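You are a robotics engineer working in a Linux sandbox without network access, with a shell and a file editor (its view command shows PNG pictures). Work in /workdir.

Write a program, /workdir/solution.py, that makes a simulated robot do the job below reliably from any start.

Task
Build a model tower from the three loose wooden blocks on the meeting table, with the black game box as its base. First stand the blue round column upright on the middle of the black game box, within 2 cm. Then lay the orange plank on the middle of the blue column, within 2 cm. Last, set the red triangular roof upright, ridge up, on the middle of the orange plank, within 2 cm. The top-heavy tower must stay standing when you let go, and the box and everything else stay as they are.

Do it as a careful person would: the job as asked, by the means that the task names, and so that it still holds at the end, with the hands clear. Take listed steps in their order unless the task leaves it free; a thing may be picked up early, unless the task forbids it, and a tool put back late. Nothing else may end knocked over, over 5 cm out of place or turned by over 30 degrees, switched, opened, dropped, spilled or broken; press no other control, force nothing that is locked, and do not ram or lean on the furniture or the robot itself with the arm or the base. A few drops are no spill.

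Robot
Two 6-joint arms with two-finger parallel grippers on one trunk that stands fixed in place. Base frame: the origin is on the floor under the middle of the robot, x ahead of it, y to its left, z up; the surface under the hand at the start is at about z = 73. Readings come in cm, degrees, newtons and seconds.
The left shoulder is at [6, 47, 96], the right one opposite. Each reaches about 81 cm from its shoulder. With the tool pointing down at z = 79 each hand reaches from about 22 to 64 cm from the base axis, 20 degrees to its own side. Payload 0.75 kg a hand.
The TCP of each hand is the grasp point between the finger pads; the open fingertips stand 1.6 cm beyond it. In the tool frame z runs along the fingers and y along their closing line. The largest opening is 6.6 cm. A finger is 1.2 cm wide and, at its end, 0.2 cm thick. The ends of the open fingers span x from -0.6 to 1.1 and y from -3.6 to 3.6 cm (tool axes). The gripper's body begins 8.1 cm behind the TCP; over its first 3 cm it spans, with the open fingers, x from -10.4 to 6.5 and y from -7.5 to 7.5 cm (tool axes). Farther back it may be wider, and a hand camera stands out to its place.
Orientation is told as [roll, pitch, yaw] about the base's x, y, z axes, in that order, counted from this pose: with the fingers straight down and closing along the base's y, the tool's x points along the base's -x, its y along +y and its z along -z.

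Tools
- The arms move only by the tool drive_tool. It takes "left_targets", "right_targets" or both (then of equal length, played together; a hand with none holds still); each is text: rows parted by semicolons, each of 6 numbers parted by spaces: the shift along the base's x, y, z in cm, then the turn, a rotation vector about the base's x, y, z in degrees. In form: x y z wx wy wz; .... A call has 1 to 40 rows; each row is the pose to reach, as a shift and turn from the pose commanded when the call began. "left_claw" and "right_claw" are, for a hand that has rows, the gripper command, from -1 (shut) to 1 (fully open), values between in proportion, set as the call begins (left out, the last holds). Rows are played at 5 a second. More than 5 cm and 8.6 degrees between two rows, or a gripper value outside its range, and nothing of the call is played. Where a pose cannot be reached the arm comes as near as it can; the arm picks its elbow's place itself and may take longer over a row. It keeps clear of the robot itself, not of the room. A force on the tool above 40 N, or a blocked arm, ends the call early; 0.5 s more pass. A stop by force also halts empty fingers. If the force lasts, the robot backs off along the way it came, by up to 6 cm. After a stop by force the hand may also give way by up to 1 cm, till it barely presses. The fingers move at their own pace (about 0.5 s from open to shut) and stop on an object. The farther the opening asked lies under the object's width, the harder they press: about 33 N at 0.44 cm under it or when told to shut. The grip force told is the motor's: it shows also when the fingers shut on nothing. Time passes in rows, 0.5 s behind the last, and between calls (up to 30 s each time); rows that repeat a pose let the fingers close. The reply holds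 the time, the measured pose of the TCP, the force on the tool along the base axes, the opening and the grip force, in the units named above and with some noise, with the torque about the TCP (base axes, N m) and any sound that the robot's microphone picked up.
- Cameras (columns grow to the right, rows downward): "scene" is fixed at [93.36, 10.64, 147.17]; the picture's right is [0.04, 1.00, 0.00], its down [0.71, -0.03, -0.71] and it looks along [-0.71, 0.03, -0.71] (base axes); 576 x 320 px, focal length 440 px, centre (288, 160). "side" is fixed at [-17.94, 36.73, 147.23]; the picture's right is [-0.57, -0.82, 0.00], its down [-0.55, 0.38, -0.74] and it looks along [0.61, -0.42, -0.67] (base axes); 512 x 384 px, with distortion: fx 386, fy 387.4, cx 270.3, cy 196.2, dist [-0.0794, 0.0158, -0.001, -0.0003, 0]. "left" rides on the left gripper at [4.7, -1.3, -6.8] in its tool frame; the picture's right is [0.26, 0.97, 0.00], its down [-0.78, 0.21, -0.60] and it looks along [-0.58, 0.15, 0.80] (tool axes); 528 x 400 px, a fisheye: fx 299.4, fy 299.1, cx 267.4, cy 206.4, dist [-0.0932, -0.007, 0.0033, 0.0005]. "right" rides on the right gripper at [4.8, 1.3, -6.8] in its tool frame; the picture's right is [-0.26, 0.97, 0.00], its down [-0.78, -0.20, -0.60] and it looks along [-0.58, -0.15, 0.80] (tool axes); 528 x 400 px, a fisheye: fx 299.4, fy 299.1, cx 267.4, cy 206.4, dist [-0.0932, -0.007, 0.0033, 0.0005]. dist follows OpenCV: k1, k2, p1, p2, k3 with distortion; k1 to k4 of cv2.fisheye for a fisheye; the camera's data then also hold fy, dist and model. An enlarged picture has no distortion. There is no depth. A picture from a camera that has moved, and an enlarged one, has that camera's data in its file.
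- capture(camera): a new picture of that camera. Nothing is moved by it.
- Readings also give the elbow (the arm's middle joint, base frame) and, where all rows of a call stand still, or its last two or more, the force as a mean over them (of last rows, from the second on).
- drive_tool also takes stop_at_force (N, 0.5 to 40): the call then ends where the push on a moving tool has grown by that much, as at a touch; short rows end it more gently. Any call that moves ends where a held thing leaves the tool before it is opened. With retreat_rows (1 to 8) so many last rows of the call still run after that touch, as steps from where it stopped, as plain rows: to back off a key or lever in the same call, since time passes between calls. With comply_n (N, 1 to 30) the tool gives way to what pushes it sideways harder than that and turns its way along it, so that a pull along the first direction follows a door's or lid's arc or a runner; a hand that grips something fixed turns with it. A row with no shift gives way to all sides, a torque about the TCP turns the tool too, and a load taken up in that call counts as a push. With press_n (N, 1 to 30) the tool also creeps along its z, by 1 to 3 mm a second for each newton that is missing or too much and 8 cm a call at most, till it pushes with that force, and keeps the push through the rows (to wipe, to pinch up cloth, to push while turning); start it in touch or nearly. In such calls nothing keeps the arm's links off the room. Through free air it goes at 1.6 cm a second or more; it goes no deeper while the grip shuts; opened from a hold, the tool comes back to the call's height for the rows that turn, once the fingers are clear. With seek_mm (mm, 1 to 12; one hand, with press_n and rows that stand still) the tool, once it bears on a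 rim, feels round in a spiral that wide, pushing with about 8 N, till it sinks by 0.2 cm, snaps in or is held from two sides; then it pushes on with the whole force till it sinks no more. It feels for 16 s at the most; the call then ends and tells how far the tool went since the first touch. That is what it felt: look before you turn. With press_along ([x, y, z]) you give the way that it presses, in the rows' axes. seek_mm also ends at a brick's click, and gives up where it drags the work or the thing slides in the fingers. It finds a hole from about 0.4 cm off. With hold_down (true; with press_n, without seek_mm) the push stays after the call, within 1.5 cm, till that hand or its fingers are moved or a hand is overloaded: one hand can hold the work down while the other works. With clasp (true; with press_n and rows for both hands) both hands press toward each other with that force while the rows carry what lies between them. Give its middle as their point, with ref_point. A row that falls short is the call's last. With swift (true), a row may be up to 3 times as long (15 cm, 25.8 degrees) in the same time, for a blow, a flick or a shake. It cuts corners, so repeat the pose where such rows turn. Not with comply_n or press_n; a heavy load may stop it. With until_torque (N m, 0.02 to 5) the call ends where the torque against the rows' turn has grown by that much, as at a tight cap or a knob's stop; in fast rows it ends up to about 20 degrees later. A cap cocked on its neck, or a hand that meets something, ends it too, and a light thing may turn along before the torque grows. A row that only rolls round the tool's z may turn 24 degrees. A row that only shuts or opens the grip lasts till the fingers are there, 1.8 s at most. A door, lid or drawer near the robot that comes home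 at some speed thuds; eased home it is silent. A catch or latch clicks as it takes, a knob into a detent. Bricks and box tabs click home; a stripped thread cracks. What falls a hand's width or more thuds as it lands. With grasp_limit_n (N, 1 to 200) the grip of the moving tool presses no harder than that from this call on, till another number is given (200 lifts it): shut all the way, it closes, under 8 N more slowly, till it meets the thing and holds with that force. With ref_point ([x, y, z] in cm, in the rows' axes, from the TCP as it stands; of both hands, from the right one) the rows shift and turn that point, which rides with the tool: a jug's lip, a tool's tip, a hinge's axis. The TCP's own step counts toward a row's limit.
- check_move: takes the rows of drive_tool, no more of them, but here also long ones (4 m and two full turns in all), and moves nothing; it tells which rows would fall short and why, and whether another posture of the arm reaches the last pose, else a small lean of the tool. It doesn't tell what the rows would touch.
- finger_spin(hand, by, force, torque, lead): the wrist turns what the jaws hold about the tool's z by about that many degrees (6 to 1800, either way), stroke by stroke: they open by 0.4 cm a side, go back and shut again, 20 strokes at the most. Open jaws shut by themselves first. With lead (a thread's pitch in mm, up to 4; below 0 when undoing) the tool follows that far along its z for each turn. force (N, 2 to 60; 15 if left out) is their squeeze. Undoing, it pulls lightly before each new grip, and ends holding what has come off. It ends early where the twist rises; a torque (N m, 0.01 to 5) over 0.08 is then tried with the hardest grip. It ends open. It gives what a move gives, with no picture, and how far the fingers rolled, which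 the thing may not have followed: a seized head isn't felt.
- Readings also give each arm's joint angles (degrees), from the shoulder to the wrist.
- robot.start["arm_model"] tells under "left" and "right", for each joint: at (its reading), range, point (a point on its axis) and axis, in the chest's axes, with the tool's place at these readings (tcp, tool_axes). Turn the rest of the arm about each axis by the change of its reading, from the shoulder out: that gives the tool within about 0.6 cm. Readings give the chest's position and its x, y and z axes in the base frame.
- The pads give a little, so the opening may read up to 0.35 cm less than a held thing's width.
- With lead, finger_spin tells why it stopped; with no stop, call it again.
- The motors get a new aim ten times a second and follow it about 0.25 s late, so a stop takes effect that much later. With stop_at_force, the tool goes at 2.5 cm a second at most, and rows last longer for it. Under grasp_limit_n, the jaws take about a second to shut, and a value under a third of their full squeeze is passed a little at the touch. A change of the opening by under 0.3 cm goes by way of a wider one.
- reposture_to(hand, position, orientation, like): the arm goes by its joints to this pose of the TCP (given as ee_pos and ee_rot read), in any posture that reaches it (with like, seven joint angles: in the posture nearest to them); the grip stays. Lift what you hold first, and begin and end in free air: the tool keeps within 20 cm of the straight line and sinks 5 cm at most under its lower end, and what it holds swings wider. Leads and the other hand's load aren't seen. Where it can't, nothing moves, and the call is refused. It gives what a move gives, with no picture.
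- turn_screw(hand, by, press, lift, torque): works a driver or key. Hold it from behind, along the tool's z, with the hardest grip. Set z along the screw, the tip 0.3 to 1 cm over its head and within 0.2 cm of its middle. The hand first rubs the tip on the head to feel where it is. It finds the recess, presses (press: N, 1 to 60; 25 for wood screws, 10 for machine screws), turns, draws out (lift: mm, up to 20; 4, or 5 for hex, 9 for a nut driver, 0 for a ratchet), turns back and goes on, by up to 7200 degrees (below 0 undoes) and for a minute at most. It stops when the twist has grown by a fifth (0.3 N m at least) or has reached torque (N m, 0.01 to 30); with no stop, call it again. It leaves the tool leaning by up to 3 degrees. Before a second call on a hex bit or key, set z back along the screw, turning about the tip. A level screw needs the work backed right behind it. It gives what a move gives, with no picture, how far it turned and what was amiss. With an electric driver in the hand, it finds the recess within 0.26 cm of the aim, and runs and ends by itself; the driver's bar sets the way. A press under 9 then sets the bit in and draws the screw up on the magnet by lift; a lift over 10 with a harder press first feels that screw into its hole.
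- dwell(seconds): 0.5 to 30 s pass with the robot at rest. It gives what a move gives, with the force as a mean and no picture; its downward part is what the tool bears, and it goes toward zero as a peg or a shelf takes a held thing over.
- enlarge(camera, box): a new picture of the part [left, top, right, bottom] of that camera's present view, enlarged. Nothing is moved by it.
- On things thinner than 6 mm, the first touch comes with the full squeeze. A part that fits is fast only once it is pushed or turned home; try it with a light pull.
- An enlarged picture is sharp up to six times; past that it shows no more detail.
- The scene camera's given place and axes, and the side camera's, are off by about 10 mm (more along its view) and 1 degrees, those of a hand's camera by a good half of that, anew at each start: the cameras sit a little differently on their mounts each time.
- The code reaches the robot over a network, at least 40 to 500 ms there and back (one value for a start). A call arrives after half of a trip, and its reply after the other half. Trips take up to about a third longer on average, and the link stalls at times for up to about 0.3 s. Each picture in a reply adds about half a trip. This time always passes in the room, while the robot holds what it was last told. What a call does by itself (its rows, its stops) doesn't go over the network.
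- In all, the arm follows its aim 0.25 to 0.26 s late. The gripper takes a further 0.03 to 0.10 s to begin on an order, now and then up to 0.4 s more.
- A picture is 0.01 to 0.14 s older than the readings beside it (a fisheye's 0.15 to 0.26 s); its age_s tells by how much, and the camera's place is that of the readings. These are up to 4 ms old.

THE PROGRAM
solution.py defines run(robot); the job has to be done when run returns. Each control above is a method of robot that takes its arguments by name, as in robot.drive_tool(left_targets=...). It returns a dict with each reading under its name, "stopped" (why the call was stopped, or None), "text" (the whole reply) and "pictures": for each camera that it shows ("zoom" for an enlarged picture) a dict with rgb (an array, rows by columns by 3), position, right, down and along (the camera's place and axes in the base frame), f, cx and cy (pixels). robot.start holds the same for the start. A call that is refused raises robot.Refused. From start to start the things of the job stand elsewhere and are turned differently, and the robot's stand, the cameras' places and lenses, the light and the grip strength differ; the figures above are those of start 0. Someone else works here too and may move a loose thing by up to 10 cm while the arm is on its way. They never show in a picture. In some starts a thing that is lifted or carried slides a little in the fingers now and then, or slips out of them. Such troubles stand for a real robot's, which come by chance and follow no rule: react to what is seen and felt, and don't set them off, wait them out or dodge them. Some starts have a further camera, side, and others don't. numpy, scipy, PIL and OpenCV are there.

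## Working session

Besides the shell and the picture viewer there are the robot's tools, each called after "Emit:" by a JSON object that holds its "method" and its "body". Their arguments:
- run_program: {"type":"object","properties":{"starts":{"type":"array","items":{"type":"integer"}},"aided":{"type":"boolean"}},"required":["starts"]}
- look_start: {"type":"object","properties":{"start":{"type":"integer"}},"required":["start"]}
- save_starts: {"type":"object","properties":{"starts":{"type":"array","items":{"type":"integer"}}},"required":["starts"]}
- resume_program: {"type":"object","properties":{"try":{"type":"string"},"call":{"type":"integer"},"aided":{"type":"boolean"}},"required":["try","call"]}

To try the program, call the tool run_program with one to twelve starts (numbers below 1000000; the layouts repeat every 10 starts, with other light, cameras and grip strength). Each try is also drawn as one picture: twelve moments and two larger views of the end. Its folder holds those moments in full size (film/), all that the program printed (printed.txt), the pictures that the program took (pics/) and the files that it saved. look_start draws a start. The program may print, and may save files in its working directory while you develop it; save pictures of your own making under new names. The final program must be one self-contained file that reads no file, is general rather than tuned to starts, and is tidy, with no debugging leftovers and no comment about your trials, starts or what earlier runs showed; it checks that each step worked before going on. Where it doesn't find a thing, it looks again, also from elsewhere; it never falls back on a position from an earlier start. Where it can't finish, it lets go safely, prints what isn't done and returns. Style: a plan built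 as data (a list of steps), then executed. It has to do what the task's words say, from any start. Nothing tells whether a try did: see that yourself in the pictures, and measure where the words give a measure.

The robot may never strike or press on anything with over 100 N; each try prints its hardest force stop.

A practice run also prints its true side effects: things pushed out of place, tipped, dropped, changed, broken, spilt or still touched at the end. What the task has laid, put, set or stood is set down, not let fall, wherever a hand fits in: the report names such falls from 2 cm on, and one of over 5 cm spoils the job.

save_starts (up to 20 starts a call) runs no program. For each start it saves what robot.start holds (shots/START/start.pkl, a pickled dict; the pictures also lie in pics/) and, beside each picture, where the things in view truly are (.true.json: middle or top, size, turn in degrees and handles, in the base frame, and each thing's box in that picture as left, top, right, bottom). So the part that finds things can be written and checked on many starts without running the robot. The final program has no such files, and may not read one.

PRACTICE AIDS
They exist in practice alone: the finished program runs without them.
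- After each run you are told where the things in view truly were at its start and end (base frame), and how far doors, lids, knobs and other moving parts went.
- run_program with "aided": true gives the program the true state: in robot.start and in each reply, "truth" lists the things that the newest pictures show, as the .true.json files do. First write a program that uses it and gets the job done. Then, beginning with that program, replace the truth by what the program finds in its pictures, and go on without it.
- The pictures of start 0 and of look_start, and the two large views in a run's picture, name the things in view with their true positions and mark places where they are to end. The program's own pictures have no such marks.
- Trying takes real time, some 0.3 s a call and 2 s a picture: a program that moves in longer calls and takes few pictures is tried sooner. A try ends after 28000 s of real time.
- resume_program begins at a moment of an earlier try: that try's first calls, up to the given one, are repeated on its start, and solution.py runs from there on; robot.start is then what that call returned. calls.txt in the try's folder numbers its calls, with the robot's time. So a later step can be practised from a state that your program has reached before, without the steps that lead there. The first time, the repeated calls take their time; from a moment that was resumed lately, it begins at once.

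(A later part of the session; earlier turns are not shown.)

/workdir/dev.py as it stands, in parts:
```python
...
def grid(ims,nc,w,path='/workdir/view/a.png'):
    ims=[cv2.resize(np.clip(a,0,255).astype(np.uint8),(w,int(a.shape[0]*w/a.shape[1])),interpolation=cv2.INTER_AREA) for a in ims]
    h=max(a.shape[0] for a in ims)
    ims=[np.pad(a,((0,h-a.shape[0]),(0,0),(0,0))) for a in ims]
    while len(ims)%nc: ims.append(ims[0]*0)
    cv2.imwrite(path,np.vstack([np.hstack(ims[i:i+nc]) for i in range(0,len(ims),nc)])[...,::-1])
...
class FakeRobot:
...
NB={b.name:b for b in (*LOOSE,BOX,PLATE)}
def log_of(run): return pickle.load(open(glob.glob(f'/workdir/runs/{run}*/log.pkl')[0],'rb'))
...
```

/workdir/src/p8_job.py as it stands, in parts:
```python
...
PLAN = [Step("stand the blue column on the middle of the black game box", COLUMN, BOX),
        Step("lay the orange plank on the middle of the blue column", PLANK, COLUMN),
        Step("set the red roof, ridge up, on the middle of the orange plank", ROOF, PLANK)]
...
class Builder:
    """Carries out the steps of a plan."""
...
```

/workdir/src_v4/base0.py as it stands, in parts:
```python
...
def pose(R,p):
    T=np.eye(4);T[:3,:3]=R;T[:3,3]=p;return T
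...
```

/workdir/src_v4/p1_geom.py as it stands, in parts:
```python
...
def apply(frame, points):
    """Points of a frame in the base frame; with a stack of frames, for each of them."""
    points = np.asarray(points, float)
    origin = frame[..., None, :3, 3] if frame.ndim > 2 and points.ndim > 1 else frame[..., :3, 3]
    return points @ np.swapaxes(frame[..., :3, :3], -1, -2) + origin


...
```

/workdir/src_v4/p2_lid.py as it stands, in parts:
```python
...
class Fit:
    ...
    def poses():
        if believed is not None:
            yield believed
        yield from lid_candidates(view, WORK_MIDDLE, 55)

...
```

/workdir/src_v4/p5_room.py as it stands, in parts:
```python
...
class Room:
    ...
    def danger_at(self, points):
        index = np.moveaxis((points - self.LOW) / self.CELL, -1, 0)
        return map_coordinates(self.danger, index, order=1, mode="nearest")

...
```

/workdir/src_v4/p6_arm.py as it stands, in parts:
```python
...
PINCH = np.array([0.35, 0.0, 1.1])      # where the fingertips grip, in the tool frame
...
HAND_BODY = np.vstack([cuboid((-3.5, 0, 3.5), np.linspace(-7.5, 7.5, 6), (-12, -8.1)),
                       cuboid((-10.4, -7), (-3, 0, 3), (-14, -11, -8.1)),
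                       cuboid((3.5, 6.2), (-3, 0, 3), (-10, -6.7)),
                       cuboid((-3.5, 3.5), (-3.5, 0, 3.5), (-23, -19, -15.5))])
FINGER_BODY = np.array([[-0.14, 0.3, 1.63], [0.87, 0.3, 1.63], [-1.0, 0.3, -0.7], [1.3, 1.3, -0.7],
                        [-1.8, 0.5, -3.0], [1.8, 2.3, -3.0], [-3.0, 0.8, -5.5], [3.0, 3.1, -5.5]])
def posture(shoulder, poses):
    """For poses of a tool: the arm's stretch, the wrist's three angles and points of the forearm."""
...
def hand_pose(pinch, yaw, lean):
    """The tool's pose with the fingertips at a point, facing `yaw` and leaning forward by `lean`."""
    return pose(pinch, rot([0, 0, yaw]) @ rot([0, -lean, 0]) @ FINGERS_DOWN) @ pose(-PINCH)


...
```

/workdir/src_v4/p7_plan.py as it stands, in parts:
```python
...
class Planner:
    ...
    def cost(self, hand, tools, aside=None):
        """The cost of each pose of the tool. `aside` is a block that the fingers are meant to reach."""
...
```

```bash
cd /workdir; ls runs/013_start60; grep -h "Trouble\|LEG" runs/013_start*/printed.txt | cut -c1-170; cat dev.py; cat t_route.py
```

```text
calls.txt
film
film.png
log.pkl
pics
printed.txt
solution.py
  0 LEG carry blue column left cost 0.0 along 0 skew 0 [41.3 24.3 75.4] yaw -80 lean -8 d 44.2 q [ 7. 53. 40.] 
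 54 LEG carry orange plank left cost 1.1 along 0 skew 0 [54.9 19.4 74.1] yaw -135 lean -15 d 54.9 q [17. 62. 92.] 
101 LEG carry red roof right cost 2.7 along 0 skew 0 [ 25.4 -16.5  74.4] yaw 47 lean -22 d 44.5 q [ 4. 67.  6.] 
  0 LEG carry blue column left cost 1.7 along 0 skew 0 [50.5 21.6 75.3] yaw 40 lean 37 d 48.4 q [  48.   55. -114.] 
Trouble: the blue column is not where it was seen.
 11 LEG carry blue column left cost 1.9 along 0 skew 0 [56.  28.  75.3] yaw 50 lean 38 d 50.9 q [  45.   58. -111.] 
 59 LEG carry orange plank left cost 7.7 along 0 skew -32 [63.7 17.7 74.2] yaw 14 lean 37 d 56.0 q [ 42.  44. -75.] 
104 LEG carry red roof right cost 2.4 along 0 skew 0 [ 29.2 -18.2  74.5] yaw 46 lean -30 d 47.9 q [ 2. 78.  3.] 
  0 LEG carry blue column left cost 0.7 along 0 skew 0 [49.7 32.1 75.3] yaw -80 lean -30 d 52.3 q [23. 78. 41.] 
 46 LEG carry orange plank left cost 6.4 along 0 skew 32 [42.2 33.3 74.2] yaw -103 lean -30 d 41.7 q [34. 56. 44.] 
103 LEG carry red roof left cost 5.3 along 0 skew -22 [20.7 -3.3 74.5] yaw -157 lean 45 d 53.2 q [-47.  71. 122.] 
Trouble: there is no free path for the left hand.
Trouble: there is no free path for the left hand.
Trouble: there is no free path for the left hand.
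Trouble: there is no free path for the left hand.
Trouble: there is no free path for the left hand.
  0 LEG carry blue column left cost 0.4 along 0 skew 0 [41.8 24.7 75.4] yaw -40 lean -23 d 50.5 q [ 3. 77.  6.] 
 44 LEG carry orange plank left cost 1.1 along 0 skew 0 [49.1 18.3 74.1] yaw -136 lean 22 d 54.0 q [-22.  70. 120.] 
 94 LEG carry red roof right cost 3.0 along 0 skew 0 [ 25.  -12.3  74.4] yaw 46 lean -23 d 47.7 q [ 5. 71. 10.] 
Trouble: there is no free path for the left hand.
Trouble: there is no free path for the left hand.
Trouble: there is no free path for the left hand.
Trouble: there is no free path for the left hand.
Trouble: there is no free path for the left hand.
  0 LEG carry blue column right cost 0.8 along 0 skew 0 [43.7  7.1 75.7] yaw 30 lean 38 d 54.9 q [-35.  33.  56.] 
 42 LEG carry orange plank left cost 4.3 along 0 skew 0 [53.  17.4 74.2] yaw 46 lean 37 d 54.5 q [  42.   66. -111.] 
Trouble: the orange plank is not where it was seen.
 64 LEG carry orange plank left cost 8.3 along 0 skew -32 [63.2 17.4 74.2] yaw 15 lean 45 d 54.9 q [ 57.  42. -91.] 
111 LEG carry red roof right cost 3.6 along 0 skew 0 [ 25.6 -14.2  74.4] yaw 45 lean -23 d 46.5 q [ 5. 69.  9.] 
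  0 LEG carry blue column right cost 3.7 along 0 skew 0 [53.1  4.3 75.7] yaw 50 lean 37 d 57.2 q [ 4. 30. -6.] 
 45 LEG carry orange plank left cost 11.7 along 0 skew -12 [55.5 13.8 74.1] yaw 34 lean 22 d 57.2 q [ 24.  65. -85.] RELAY [39.  6.]
Trouble: the orange plank is not where it was seen.
 66 LEG carry orange plank left cost 11.4 along 0 skew -32 [63.1 16.7 74.2] yaw 17 lean 53 d 54.9 q [  68.   46. -104.] 
 69 LEG carry orange plank left cost 12.2 along 0 skew -32 [63.5 14.  74.2] yaw 16 lean 53 d 56.6 q [ 65.  48. -99.] 
Trouble: the blue column is no longer where it was put.
127 LEG carry blue column right cost 0.0 along 0 skew 0 [ 49.1 -13.2  79.6] yaw 24 lean 15 d 50.0 q [-6. 46. 19.] 
Trouble: the blue column is not where it was seen.
137 LEG carry orange plank left cost 6.0 along 0 skew 0 [45.6 11.7 74. ] yaw 30 lean 0 d 53.2 q [  0.  60. -71.] RELAY [30.  6.]
182 LEG carry orange plank right cost 0.7 along 0 skew 0 [30.1  6.  74.1] yaw 91 lean 15 d 53.7 q [  9.  48. -33.] 
234 LEG carry red roof right cost 0.9 along 0 skew 0 [ 29.7 -16.   74.4] yaw 46 lean -15 d 44.8 q [ 2. 61.  5.] 
  0 LEG carry blue column left cost 1.0 along 0 skew 0 [44.  33.9 75.7] yaw -110 lean -37 d 42.2 q [42. 60. 44.] 
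 43 LEG carry orange plank left cost 5.6 along 0 skew -22 [60.5 18.6 74.2] yaw 24 lean 38 d 54.7 q [ 45.  49. -89.] 
Trouble: the orange plank is no longer between the fingers.
 75 LEG carry orange plank left cost 3.4 along 0 skew 0 [57.9 16.4 74.2] yaw 10 lean 30 d 52.9 q [ 34.  41. -70.] 
125 LEG carry red roof left cost 2.0 along 0 skew 0 [ 26.3 -10.9  74.5] yaw -116 lean 38 d 53.5 q [-46.  44.  86.] 
128 LEG carry red roof left cost 2.1 along 0 skew 0 [ 25.7 -10.4  74.5] yaw -134 lean 38 d 56.2 q [-43.  60.  95.] 
  0 LEG carry blue column right cost 1.5 along 0 skew 0 [46.2  7.6 75.7] yaw 40 lean 37 d 55.8 q [-21.  29.  32.] 
 44 LEG carry orange plank right cost 1.8 along 0 skew 0 [ 66.8 -21.   74.2] yaw -1 lean 37 d 55.1 q [-35.  32.  55.] 
 96 LEG carry red roof right cost 1.4 along 0 skew 0 [ 23.9 -19.2  74.4] yaw -179 lean 23 d 38.0 q [  20.   53. -148.] 
  0 LEG carry blue column right cost 0.7 along 0 skew 0 [44.5  4.8 75.7] yaw 50 lean 30 d 54.3 q [-4. 32.  7.] 
Trouble: the blue column is not where it was seen.
 24 LEG carry blue column left cost 4.0 along 0 skew 0 [49.9 12.8 75.6] yaw -20 lean 7 d 53.4 q [  3.  55. -20.] RELAY [33.  0.]
 64 LEG carry blue column right cost 0.0 along 0 skew 0 [32.9  0.3 75.6] yaw 60 lean 7 d 52.0 q [-0. 52.  1.] 
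113 LEG carry orange plank right cost 4.7 along 0 skew 0 [ 66.6 -15.4  74.2] yaw 0 lean 38 d 57.6 q [-32.  39.  53.] 
159 LEG carry red roof right cost 1.4 along 0 skew 0 [ 21.9 -22.3  74.4] yaw -177 lean 22 d 34.5 q [  20.   50. -152.] 
  0 LEG carry blue column left cost 1.1 along 0 skew 0 [38.3 25.5 75.7] yaw 50 lean 38 d 39.5 q [  46.   55. -136.] 
Trouble: the blue column could not be brought onto its place.
 73 LEG carry blue column right cost 0.0 along 0 skew 0 [39.7 -8.9 79.5] yaw 27 lean -0 d 51.3 q [ 0. 63. 21.] 
116 LEG carry orange plank left cost 3.8 along 0 skew 0 [46.6 14.5 74.2] yaw 47 lean 30 d 52.4 q [  33.   64. -114.] 
Trouble: the orange plank is not where it was seen.
138 LEG carry orange plank left cost 3.3 along 0 skew 0 [56.1 16.7 74.2] yaw 47 lean 38 d 57.4 q [  40.   72. -105.] 
201 LEG carry red roof right cost 0.5 along 0 skew 0 [ 29.8 -31.6  74.4] yaw 47 lean -15 d 34.0 q [-4. 47. -9.] 
import glob, pickle, json, sys, time
src=''.join(open(f).read() for f in sorted(glob.glob('/workdir/src/p[0-9]*.py')))
exec(compile(src,'/workdir/all_src.py','exec')); open('/workdir/all_src.py','w').write(src)
np.set_printoptions(precision=2,suppress=True,linewidth=200)
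def load(n):
    s=pickle.load(open(f'/workdir/shots/{n}/start.pkl','rb')); T={}
    for f in glob.glob(f'/workdir/shots/{n}/pics/*.true.json'):
        for t in json.load(open(f))['things']:
            if t['name']=='game box' and t['size'][0]!=28: continue
            T[t['name']]=t
    return s,T
def true_lid(T):
    t=T['game box']; return pose([*t['centre'][:2],77],rot([0,0,t['yaw']]))
def grid(ims,nc,w,path='/workdir/view/a.png'):
    ims=[cv2.resize(np.clip(a,0,255).astype(np.uint8),(w,int(a.shape[0]*w/a.shape[1])),interpolation=cv2.INTER_AREA) for a in ims]
    h=max(a.shape[0] for a in ims)
    ims=[np.pad(a,((0,h-a.shape[0]),(0,0),(0,0))) for a in ims]
    while len(ims)%nc: ims.append(ims[0]*0)
    cv2.imwrite(path,np.vstack([np.hstack(ims[i:i+nc]) for i in range(0,len(ims),nc)])[...,::-1])
BL={'toy column':COLUMN,'toy plank':PLANK,'toy roof':ROOF}
def true_block(t): return pose([*t['centre'][:2],t['foot_top_z'][0]],rot([0,0,t['yaw']]))
class FakeRobot:
    def __init__(s,st): s.start=st
NB={b.name:b for b in (*LOOSE,BOX,PLATE)}
def log_of(run): return pickle.load(open(glob.glob(f'/workdir/runs/{run}*/log.pkl')[0],'rb'))
def looks_of(run):
    """dict(call, picture, state, truth, inspect) for each look of a run"""
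    out=[]; n=0; pics={}; tr=None
    for e in log_of(run):
        if e[0]=='call':
            n+=1
            if e[1]=='capture': pics.update(e[3]['pictures']); tr=e[3].get('truth')
        elif e[0]=='look': out.append(dict(call=n,pic=pics[e[1]['side']],st=e[1],truth=tr,inspect=None))
        elif e[0]=='inspect': out[-1]['inspect']=e[1:]
    return out
def view_of(L):
    st=L['st']; v=View(L['pic'],st['after'],st['doubt'],st['mount']); Fingers(st['opening']).cover(v); v.screens={NB[k]:p for k,p in st['poses'].items()}
    if st['load'] and st['hold2'] is not None: v.held=NB[st['load']],st['hold2']
    return v
def draw(view,shapes,label='',k=2,gamma=.7):
    im=cv2.resize(255*(np.clip(view.rgb,0,255)/255)**gamma,None,fx=k,fy=k).astype(np.uint8)
    cs,_=cv2.findContours(np.uint8(view.fingers),cv2.RETR_LIST,cv2.CHAIN_APPROX_SIMPLE)
    cv2.drawContours(im,[c*k for c in cs],-1,(0,255,255),1)
    for shape,frame in shapes:
        e=shape.edges(view,frame,4); tol=np.maximum(1.5,.09*view.scale(e.points))
        for p,o,w,t in zip(view.pixels(e.points),e.offsets,e.weights,tol):
            cv2.circle(im,tuple(np.int32((p+.5)*k)),2,(0,255,0) if abs(o)<t and w>.15 else (255,255,0) if w>.15 else (255,0,255),-1)
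    cv2.putText(im,label,(5,30),0,1,(255,255,0),2)
    return im

def surveys_of(run):
    """for each survey: call, views as they were after it, poses, truth"""
    out=[]; n=0; pics={}; tr={}
    for e in log_of(run):
        if e[0]=='start': pics.update(e[1]['pictures'])
        if e[0]=='call':
            n+=1
            if e[1]=='capture':
                pics.update(e[3]['pictures']); tr.update({t['name']:t for t in e[3].get('truth',[])})
        elif e[0]=='survey':
            P={NB[k]:p for k,p in e[1].items()}; views={k:View(pics[k],c[0]) for k,c in e[2].items()}
            for side,(p,m,o) in zip(('left','right'),e[3]):
                views[side]=View(pics[side],p,mount=m); Fingers(o).cover(views[side])
            for v in views.values(): v.screens=P
            out.append(dict(call=n,views=views,poses=P,truth=dict(tr)))
    return out
from dev import *
run=sys.argv[1]; L=log_of(run); B=Builder(FakeRobot(L[0][1]),PLAN); pl=B.planner
n=0
for e in L:
    if e[0]=='call': n+=1
    if e[0]=='survey': B.poses.clear(); B.poses.update({NB[k]:p for k,p in e[1].items()})
    if e[0]=='look': B.poses.clear(); B.poses.update({NB[k]:p for k,p in e[1]['poses'].items()})
    if e[0]=='route':
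        h=B.hands[e[1]=='right']; p=e[2]; c=pl.cost(h,p)
        if c[3:-2].max()<5: continue
        print('call',n,e[1])
        st,an,fa=posture(h.shoulder,p); fing=FINGER_BODY+[0,3.3,0]; fing=apply(p,np.vstack([fing,fing*[1,-1,1]])); body=apply(p,HAND_BODY)
        for i in range(len(p)):
            if c[i]>3: print('  ',i,apply(p[i],PINCH),'c %.1f'%c[i],'st %.1f'%st[i],np.round([a[i] for a in an]),'gapb',{b.name[-5:]:round(float(b.gap(f,body[i]).min()),1) for b,f in B.poses.items() if b.gap(f,body[i]).min()<3.5},'gapf',{b.name[-5:]:round(float(b.gap(f,fing[i]).min()),1) for b,f in B.poses.items() if b.gap(f,fing[i]).min()<1.5},'dang %.2f %.2f %.2f'%(pl.room.danger_at(body[i]).max(),pl.room.danger_at(fing[i]).max(),pl.room.danger_at(fa[i]).max()), body[i][pl.room.danger_at(body[i]).argmax()])
```

View /workdir/runs/013_start60/film.png

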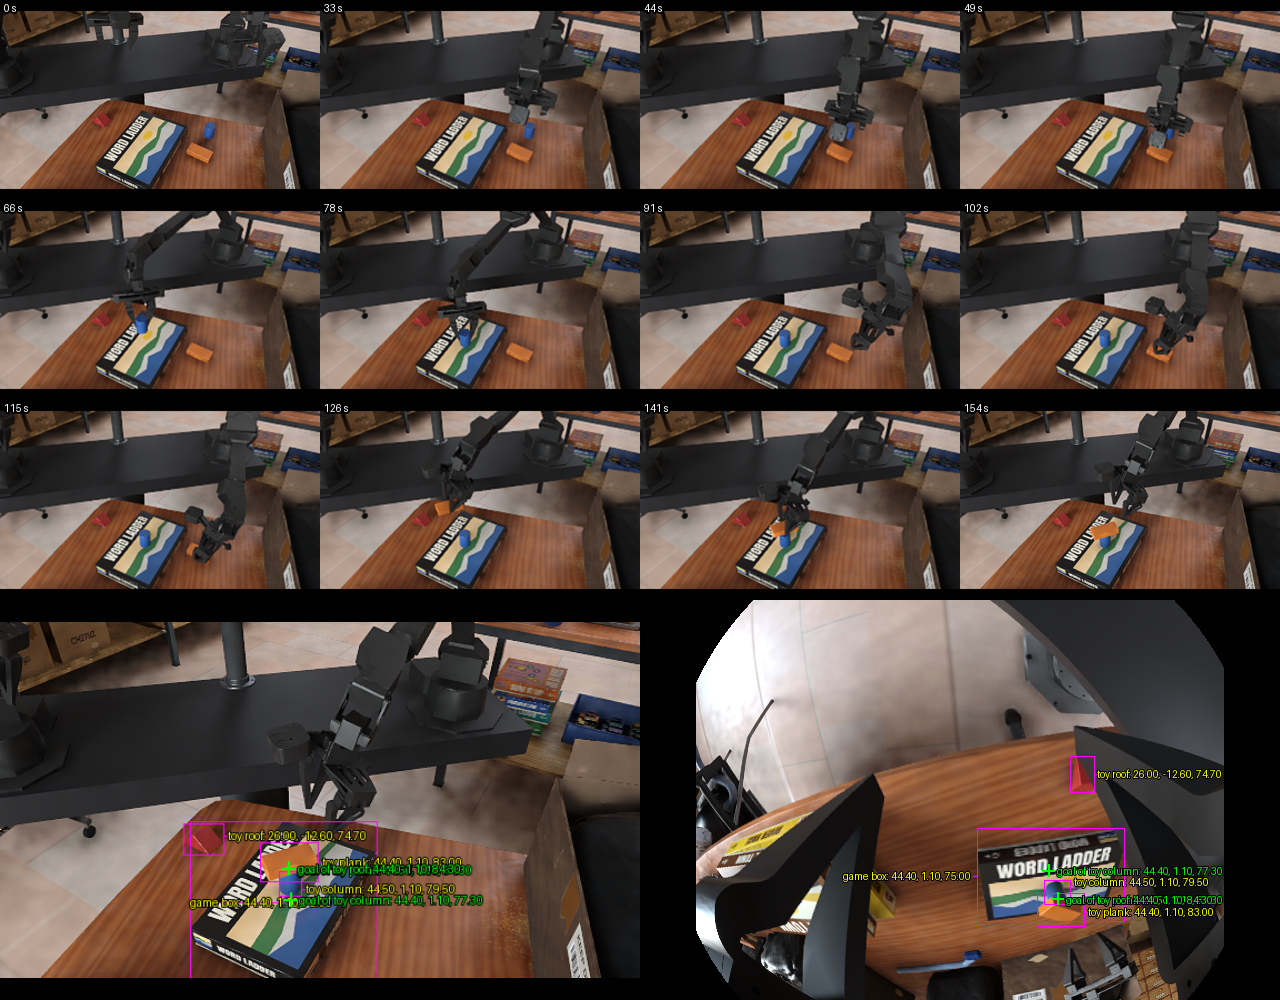

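```bash
cd /workdir; cat > t_park.py <<'EOF'
from dev import *
run=sys.argv[1]; L=log_of(run); B=Builder(FakeRobot(L[0][1]),PLAN); pl=B.planner
for e in L:
    if e[0]=='look': st=e[1]
B.poses.clear(); B.poses.update({NB[k]:p for k,p in st['poses'].items()})
h=B.hands[st['side']=='right']; h.reading=st['reading']; h.errors.values=st['errors'][0]
print('start pinch', apply(h.pose,PINCH), pl.cost(h,h.pose[None]))
def tell(p):
    c=pl.cost(h,p); st_,an,fa=posture(h.shoulder,p); fing=FINGER_BODY+[0,3.3,0]; fing=apply(p,np.vstack([fing,fing*[1,-1,1]])); body=apply(p,HAND_BODY)
    for i in range(len(p)):
        print('  ',i,apply(p[i],PINCH),'c %.1f'%c[i],'st %.1f'%st_[i],np.round([a[i] for a in an]),'dang %.2f %.2f %.2f'%(pl.room.danger_at(body[i]).max(),pl.room.danger_at(fing[i]).max(),pl.room.danger_at(fa[i]).max()), body[i][pl.room.danger_at(body[i]).argmax()])
stands = np.array([hand_pose([25, y * h.sign, 101], -55 * h.sign, 0) for y in (38, 34, 30)])
tell(stands)
r=pl.room; filled=~np.logical_or.accumulate(r.free,axis=2); H=filled.sum(2)*r.CELL
im=np.zeros((*H.shape,3)); im[...,0]=H*6; im[...,1]=r.taken*120; im[...,2]=r.wood*120
ims=[cv2.resize(im,None,fx=8,fy=8,interpolation=cv2.INTER_NEAREST)]+[p['rgb'] for p in L[0][1]['pictures'].values()]
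grid(ims,3,520,'/workdir/view/park_%s.png'%run[-2:])
EOF
OMP_NUM_THREADS=1 python t_park.py 013_start60; OMP_NUM_THREADS=1 python t_park.py 013_start47
```

```text
start pinch [42.7   6.08 89.7 ] [0.03]
   0 [ 25.  38. 101.] c 110.5 st 33.7 [ 0. 85. 29.] dang 0.91 0.88 0.12 [ 30.08  36.85 117.6 ]
   1 [ 25.  34. 101.] c 111.5 st 35.0 [ 0. 83. 20.] dang 0.90 0.94 0.37 [ 28.89  36.29 114.1 ]
   2 [ 25.  30. 101.] c 111.0 st 36.7 [ 0. 83. 13.] dang 0.91 0.88 0.30 [ 29.34  36.88 114.1 ]
start pinch [45.68  6.1  91.03] [0.42]
   0 [ 25.  38. 101.] c 112.0 st 33.7 [ 0. 85. 29.] dang 0.97 0.98 0.22 [ 29.34  44.88 110.2 ]
   1 [ 25.  34. 101.] c 9.1 st 35.0 [ 0. 83. 20.] dang 0.81 0.69 0.20 [ 29.34  40.88 110.2 ]
   2 [ 25.  30. 101.] c 6.8 st 36.7 [ 0. 83. 13.] dang 0.61 0.67 0.20 [ 28.89  32.29 110.2 ]
```

View /workdir/view/park_60.png

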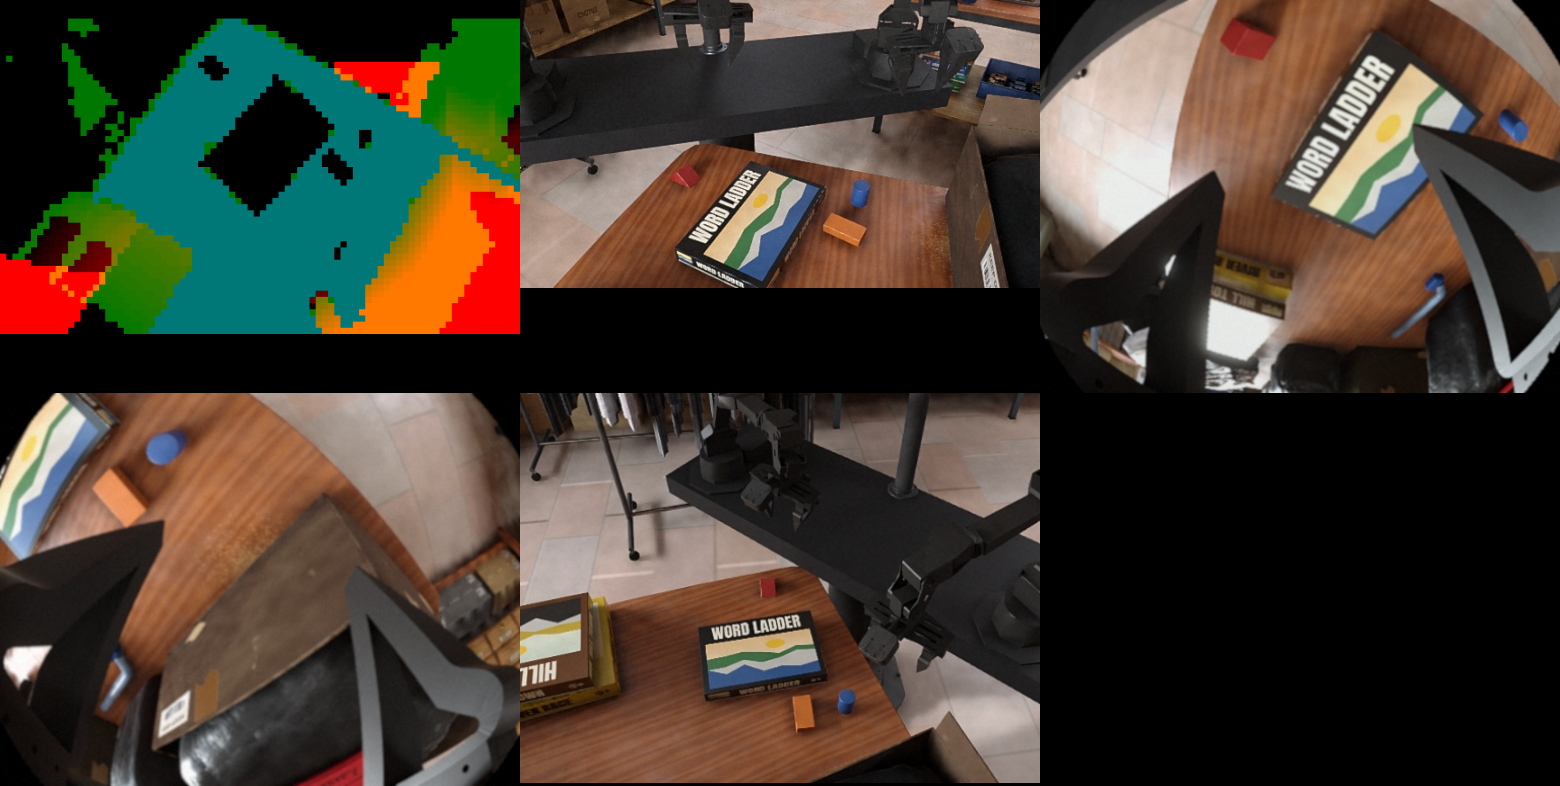

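View /workdir/view/park_47.png

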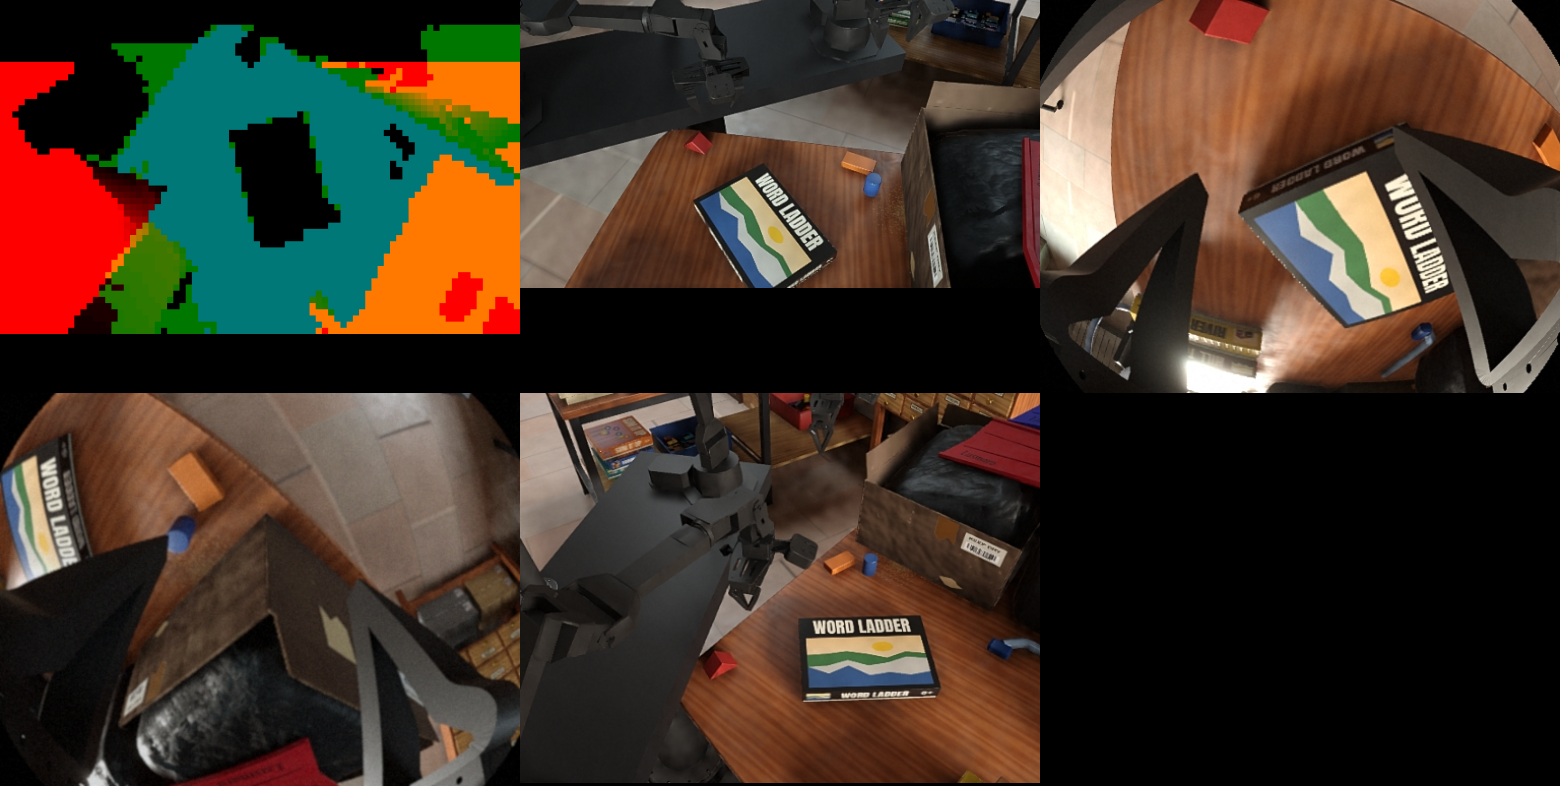

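```bash
cd /workdir; awk '$1>=85 && $1<=140 || /Trouble|box has/' runs/013_start62/printed.txt | cut -c1-230 | head -70; echo ======; awk '$1<=80 || /Trouble|box has/' runs/013_start69/printed.txt | cut -c1-230 | head -60
```

```text
Trouble: the orange plank is not where it was seen.
 85      eased, miss [-0.07 -0.15  0.04 -0.07 -0.07 -0.59]
 87    look l lid  roll -0.7 off [-0.  -0.4 -0.5] [-1.5  2.3 -1. ] sd 0.61 
 87      inspect orange plank True credit 0.81 shown 1.00 pinch [ 0.28 -0.36  1.01] err [-0.01 -2.03  0.  ] tilt 0.0/0
 88    shut 3.93
 90    look l lid  roll -0.1 off [ 0.  -0.4 -0.6] [-1.3  2.5 -0.6] sd 0.55 load [0.83, 0.92] max 0.92 of 2 w 3.93 mid [0.71 0.02 0.72] err [ 0.15 -1.94 -0.03] tilt 1.0/0
 90   place [ 51.  -11.9  83. ] yaw -40 lean 52 d 58.4 q [ 31.  28. -38.]
 90   vantage [1.51 6.54 0.  ]
 90   route l worst 0.9 top 87
 93    look l lid 0/28 0/28 43/48. roll -1.2 off [-0.1 -0.4 -0.1] [-0.9  1.  -1.5] sd 0.68 load [0.94, 0.78] max 0.94 of 2 w 3.93 mid [0.75 0.02 0.69] err [-1.09 -1.4  -0.42] tilt 2.6/3
 93      inspect blue column True credit 0.83 shown 1.00 pinch [-9.14 -1.35  9.16] err [-1.63 -1.45 -0.  ] tilt 0.0/0
Trouble: the blue column is no longer where it was put.
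 93   place [45.5 12.2 74.1] yaw 27 lean 52 d 50.0 q [  62.   63. -125.]
 93   route l worst 0.9 top 86
 96    look l lid  roll 0.6 off [-0.2 -0.3 -0.5] [-1.8  3.  -0.3] sd 0.72 load [0.99, 1.0] max 1.00 of 2 w 3.93 mid [0.79 0.05 0.64] err [ 0.   -1.2   0.22] tilt 0.2/2
103      eased, miss [-0.01  0.11  0.08  0.22  0.01 -0.04]
105    look l lid  roll 0.6 off [-0.2 -0.3 -0.5] [-1.8  3.  -0.3] sd 0.72 load [1.0, 0.99] max 1.00 of 2 w 3.93 mid [0.77 0.05 0.66] err [-0.02 -1.27  0.13] tilt 0.2/2
106      eased, miss [-0.02 -0.08 -0.02 -0.4  -0.28 -0.06]
108    look l lid  roll 0.7 off [-0.2 -0.3 -0.5] [-1.8  3.  -0.3] sd 0.72 load [1.0, 1.0] max 1.00 of 2 w 3.93 mid [0.78 0.04 0.66] err [-0.03 -1.29  0.11] tilt 0.4/2
116    touch_down True gap 0.58 moved [ 0.36 -0.28 -0.44 -0.69 -1.01  0.31]
120    look l lid 14/25 14/25 14/17. roll 1.1 off [-0.2 -0.2 -0.5] [-1.8  3.1  0. ] sd 0.73 
120      inspect orange plank True credit 0.91 shown 1.00 pinch [-6.76  1.6   5.15] err [ 0.12 -1.36  0.  ] tilt 0.0/0
120   PUT [1.97, inf, inf]
120   route l worst 0.4 top 101
127 survey {'me box': ([50.5, -11.8, 77.0], 133, 0), 'd roof': ([29.7, -16.0, 73.0], 46, 0), ' plank': ([45.6, 11.7, 73.0], 30, 0), 'column': ([49.1, -13.2, 77.0], -116, 0)} cpu 86
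127 LEG carry blue column right cost 0.0 along 0 skew 0 [ 49.1 -13.2  79.6] yaw 24 lean 15 d 50.0 q [-6. 46. 19.] 
127   route r worst 0.0 top 104
130    look r lid 302/325 302/325 302/325. roll 1.2 off [0.8 0.5 0.1] [ 0.7 -1.7 -0. ] sd 0.19 
130      inspect blue column False credit 0.37 shown 1.00 pinch [ 5.98 -3.75 11.92] err [ 1.13  0.7  -0.  ] tilt 0.0/0
Trouble: the blue column is not where it was seen.
130   route r worst 0.0 top 101
137 survey {'me box': ([50.5, -11.8, 77.0], 133, 0), 'd roof': ([29.7, -16.0, 73.0], 46, 0), ' plank': ([45.6, 11.7, 73.0], 30, 0), 'column': ([50.7, -11.9, 77.0], -116, 0)} cpu 91
137 LEG carry orange plank left cost 6.0 along 0 skew 0 [45.6 11.7 74. ] yaw 30 lean 0 d 53.2 q [  0.  60. -71.] RELAY [30.  6.]
137   route l worst 0.1 top 103
140    look l lid 33/35 33/35 32/35. roll -0.1 off [ 0.3 -0.1  0.1] [-3.   1.8 -0. ] sd 0.34 
140      inspect orange plank True credit 0.82 shown 1.00 pinch [-1.29 -0.31 10.34] err [ 0.02  0.12 -0.  ] tilt 0.0/0
======
  0 survey {'me box': ([40.7, -9.2, 77.0], -134, 0), 'd roof': ([29.8, -31.6, 73.0], 47, 0), ' plank': ([46.6, 14.5, 73.0], 47, 0), 'column': ([38.3, 25.5, 73.0], 0, 0)} cpu 28
  0 LEG carry blue column left cost 1.1 along 0 skew 0 [38.3 25.5 75.7] yaw 50 lean 38 d 39.5 q [  46.   55. -136.] 
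  0   route r worst 0.0 top 101
  1   route l worst 0.4 top 103
  4    look l lid  roll 0.0 off [-0.7  0.3 -0.1] [-0.7  1.5  0.5] sd 0.79 
  4      inspect blue column True credit 0.95 shown 1.00 pinch [-4.57 -4.84 10.64] err [ 0.59  0.25 -0.  ] tilt 0.0/0
 13      eased, miss [-0.08  0.04 -0.07 -0.05  0.21  0.17]
 15    look l lid  roll -0.4 off [-1.  0.  0.] [-0.8  1.4  0.4] sd 0.70 
 15      inspect blue column True credit 0.92 shown 1.00 pinch [-0.03  0.09  5.73] err [ 0.66  0.17 -0.  ] tilt 0.0/0
 21      eased, miss [-0.07  0.02  0.14 -0.11  0.11  0.08]
 23    look l lid  roll -0.5 off [-1.   0.1  0. ] [-0.9  1.3  0.4] sd 0.64 
 23      inspect blue column True credit 0.71 shown 1.00 pinch [ 0.01 -0.08  2.52] err [ 0.69  0.22 -0.  ] tilt 0.0/0
 24    shut 3.44
 26    look l lid  roll -0.5 off [-1.   0.1  0. ] [-1.   1.4  0.4] sd 0.56 load [0.75, 0.76] max 0.79 of 76 w 3.44 mid [0.29 0.   1.1 ] err [ 0.69  0.26 -0.  ] tilt 0.8/0
 26   place [40.7 -9.2 79.5] yaw -43 lean 38 d 53.7 q [ 25.  28. -37.]
 26   route l worst 0.4 top 83
 30    look l lid 170/174 170/174 170/174. roll -2.0 off [-0.7 -0.1  0.4] [ 0.2 -0.1  0.2] sd 0.17 load [0.51, 0.59] max 0.64 of 76 w 3.44 mid [0.32 0.02 1.15] err [-0.07 -0.09 -0.05] tilt 3.1/1
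 35      eased, miss [-0.04  0.   -0.09 -0.14  0.07 -0.08]
 37    look l lid 213/221 213/221 213/221. roll -1.9 off [-0.7 -0.2  0.4] [ 0.1 -0.1  0.1] sd 0.07 load [0.53, 0.54] max 0.78 of 76 w 3.44 mid [ 0.39 -0.05  0.79] err [-0.29  0.01  0.24] tilt 0.8/3
 39      eased, miss [ 0.01  0.07 -0.    0.24 -0.2  -0.12]
 41    look l lid 203/213 203/213 203/213. roll -2.0 off [-0.7 -0.2  0.4] [ 0.1 -0.1  0.1] sd 0.06 load [0.49, 0.53] max 0.69 of 76 w 3.44 mid [0.06 0.19 2.47] err [ 0.77 -0.66 -0.94] tilt 4.1/3
Trouble: the blue column could not be brought onto its place.
 42   place [39.7 -8.8 80.4] yaw -31 lean 39 d 53.8 q [ 35.  34. -59.]
 42   route l worst 0.3 top 84
 45    look l lid 227/236 227/236 227/236. roll -2.0 off [-0.7 -0.2  0.4] [0.3 0.1 0.1] sd 0.10 load [0.62, 0.56] max 0.69 of 76 w 3.44 mid [0.05 0.19 2.47] err [ 0.92 -0.54 -0.93] tilt 2.4/2
 49      eased, miss [-0.06 -0.15  0.31 -0.25 -0.04  0.09]
 51    look l lid 210/222 210/222 211/222. roll -2.0 off [-0.7 -0.2  0.4] [0.3 0.1 0.1] sd 0.07 load [0.61, 0.57] max 0.73 of 76 w 3.44 mid [0.14 0.22 2.19] err [ 0.75 -0.37 -0.7 ] tilt 4.0/2
 53      eased, miss [-0.01 -0.    0.05 -0.13 -0.31  0.07]
 55    look l lid 208/222 208/222 208/222. roll -2.0 off [-0.7 -0.2  0.4] [0.2 0.2 0. ] sd 0.07 load [0.61, 0.55] max 0.70 of 76 w 3.44 mid [0.19 0.22 2.25] err [ 0.63 -0.3  -0.81] tilt 4.7/4
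 56      eased, miss [ 0.02 -0.06  0.01  0.13  0.14 -0.31]
 58    look l lid 212/223 212/223 212/223. roll -2.0 off [-0.7 -0.2  0.4] [ 0.   0.3 -0.1] sd 0.06 load [0.61, 0.61] max 0.70 of 76 w 3.44 mid [0.22 0.22 2.2 ] err [ 0.54 -0.25 -0.83] tilt 0.5/9
 62    touch_down True gap 0.36 moved [ 0.09 -0.1  -0.58 -0.25 -0.07 -0.13]
 66    look l lid 295/301 295/301 295/302. roll -2.0 off [-0.8 -0.2  0.4] [-0.   0.2 -0.1] sd 0.13 
 66      inspect blue column True credit 0.75 shown 1.00 pinch [5.3  0.25 9.55] err [-0.02 -0.1  -0.  ] tilt 0.0/0
 66   PUT [1.07, inf, inf]
 66   route l worst 0.0 top 101
 73 survey {'me box': ([40.7, -9.2, 77.0], -134, 0), 'd roof': ([29.8, -31.6, 73.0], 47, 0), ' plank': ([46.6, 14.5, 73.0], 47, 0), 'column': ([39.7, -8.9, 77.0], 137, 0)} cpu 46
 73 LEG carry blue column right cost 0.0 along 0 skew 0 [39.7 -8.9 79.5] yaw 27 lean -0 d 51.3 q [ 0. 63. 21.] 
 73   route r worst 0.0 top 104
 76    look r lid 286/290 286/290 287/290. roll 3.2 off [-0.7 -0.4  0.3] [1.  3.3 0. ] sd 0.23 
 76      inspect blue column True credit 0.69 shown 1.00 pinch [ 0.32  1.47 12.81] err [-0.06  0.02 -0.  ] tilt 0.0/0
Trouble: the orange plank is not where it was seen.
```

```bash
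cd /workdir; awk '$1>=40 && $1<=86 || /Trouble|box has/' runs/013_start62/printed.txt | cut -c1-230 | head -50; cat t_looks.py; OMP_NUM_THREADS=1 python t_looks.py 013_start69 26 30 37 41
```

```text
 41    touch_down True gap 0.54 moved [ 0.02  0.07 -0.54  0.32 -0.04  0.13]
 45    look r lid 299/305 299/305 300/305. roll 1.2 off [ 0.8  0.4 -0. ] [-0.3 -0.1 -0.1] sd 0.13 
 45      inspect blue column True credit 0.80 shown 1.00 pinch [6.23 1.16 8.9 ] err [-0.07  0.12 -0.  ] tilt 0.0/0
 45   PUT [0.25, inf, inf]
 45 LEG carry orange plank left cost 11.7 along 0 skew -12 [55.5 13.8 74.1] yaw 34 lean 22 d 57.2 q [ 24.  65. -85.] RELAY [39.  6.]
 45   route r worst 0.1 top 101
 46   route l worst 1.1 top 104
 49    look l lid  roll 0.0 off [-0.3 -0.5 -0.1] [-2.5  0.8 -0.7] sd 0.82 
 49      inspect orange plank True credit 0.95 shown 1.00 pinch [-3.32  1.93  9.8 ] err [-0.17 -1.02  0.  ] tilt 0.0/0
 56      eased, miss [ 0.05 -0.06  0.07 -0.08 -0.21 -0.2 ]
 58    look l lid  roll -0.1 off [-0.2 -0.5 -0.3] [-2.8  1.1 -0.7] sd 0.79 
 58      inspect orange plank False credit 0.27 shown 1.00 pinch [-4.5  -0.82  4.06] err [-5.18  0.14  0.  ] tilt 0.0/0
Trouble: the orange plank is not where it was seen.
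 59   route l worst 2.3 top 101
 66 survey {'me box': ([50.5, -11.8, 77.0], 133, 0), 'd roof': ([29.7, -16.0, 73.0], 46, 0), ' plank': ([62.9, 16.9, 73.0], 49, 0), 'column': ([50.6, -11.6, 77.0], -116, 0)} cpu 59
 66 LEG carry orange plank left cost 11.4 along 0 skew -32 [63.1 16.7 74.2] yaw 17 lean 53 d 54.9 q [  68.   46. -104.] 
 66   route l worst 0.8 top 104
 69    look l lid  roll -1.0 off [-0.3 -0.4 -0.4] [-1.7  2.3 -1.2] sd 0.80 
 69      inspect orange plank True credit 0.88 shown 1.00 pinch [-4.06  5.89  6.73] err [ 0.26 -2.17  0.  ] tilt 0.0/0
 69 LEG carry orange plank left cost 12.2 along 0 skew -32 [63.5 14.  74.2] yaw 16 lean 53 d 56.6 q [ 65.  48. -99.] 
 69   route l worst 1.9 top 80
 72    look l lid  roll -0.5 off [-0.2 -0.3 -0.5] [-1.5  2.9 -0.9] sd 0.77 
 72      inspect orange plank True credit 0.89 shown 1.00 pinch [-5.97  4.04  7.08] err [ 0.18 -2.1   0.  ] tilt 0.0/0
 80      eased, miss [ 0.   -0.09  0.05 -0.05 -0.05 -0.18]
 82    look l lid  roll -0.8 off [-0.1 -0.4 -0.4] [-1.5  2.4 -1.1] sd 0.68 
 82      inspect orange plank True credit 0.89 shown 1.00 pinch [-0.01 -0.59  4.13] err [ 0.08 -1.92  0.  ] tilt 0.0/0
 85      eased, miss [-0.07 -0.15  0.04 -0.07 -0.07 -0.59]
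Trouble: the blue column is no longer where it was put.
Trouble: the blue column is not where it was seen.
from dev import *
want=[int(a) for a in sys.argv[2:]]; ims=[]
for L in looks_of(sys.argv[1]):
    if L['call'] not in want: continue
    v=view_of(L); st=L['st']; ins=L['inspect']
    gs=[(LID,v.screens[BOX])]
    if v.held: gs.append((NB[st['load']],v.carrier@st['hold2']))
    if ins: gs.append((NB[ins[0]],v.carrier@inverse(ins[2])@ins[1])); print(L['call'],ins[3],np.array(gs[-1][0].looks(v,gs[-1][1])))
    ims.append(draw(v,gs,str(L['call'])))
grid(ims,3 if len(ims)>4 else 2,620 if len(ims)>4 else 800)
```

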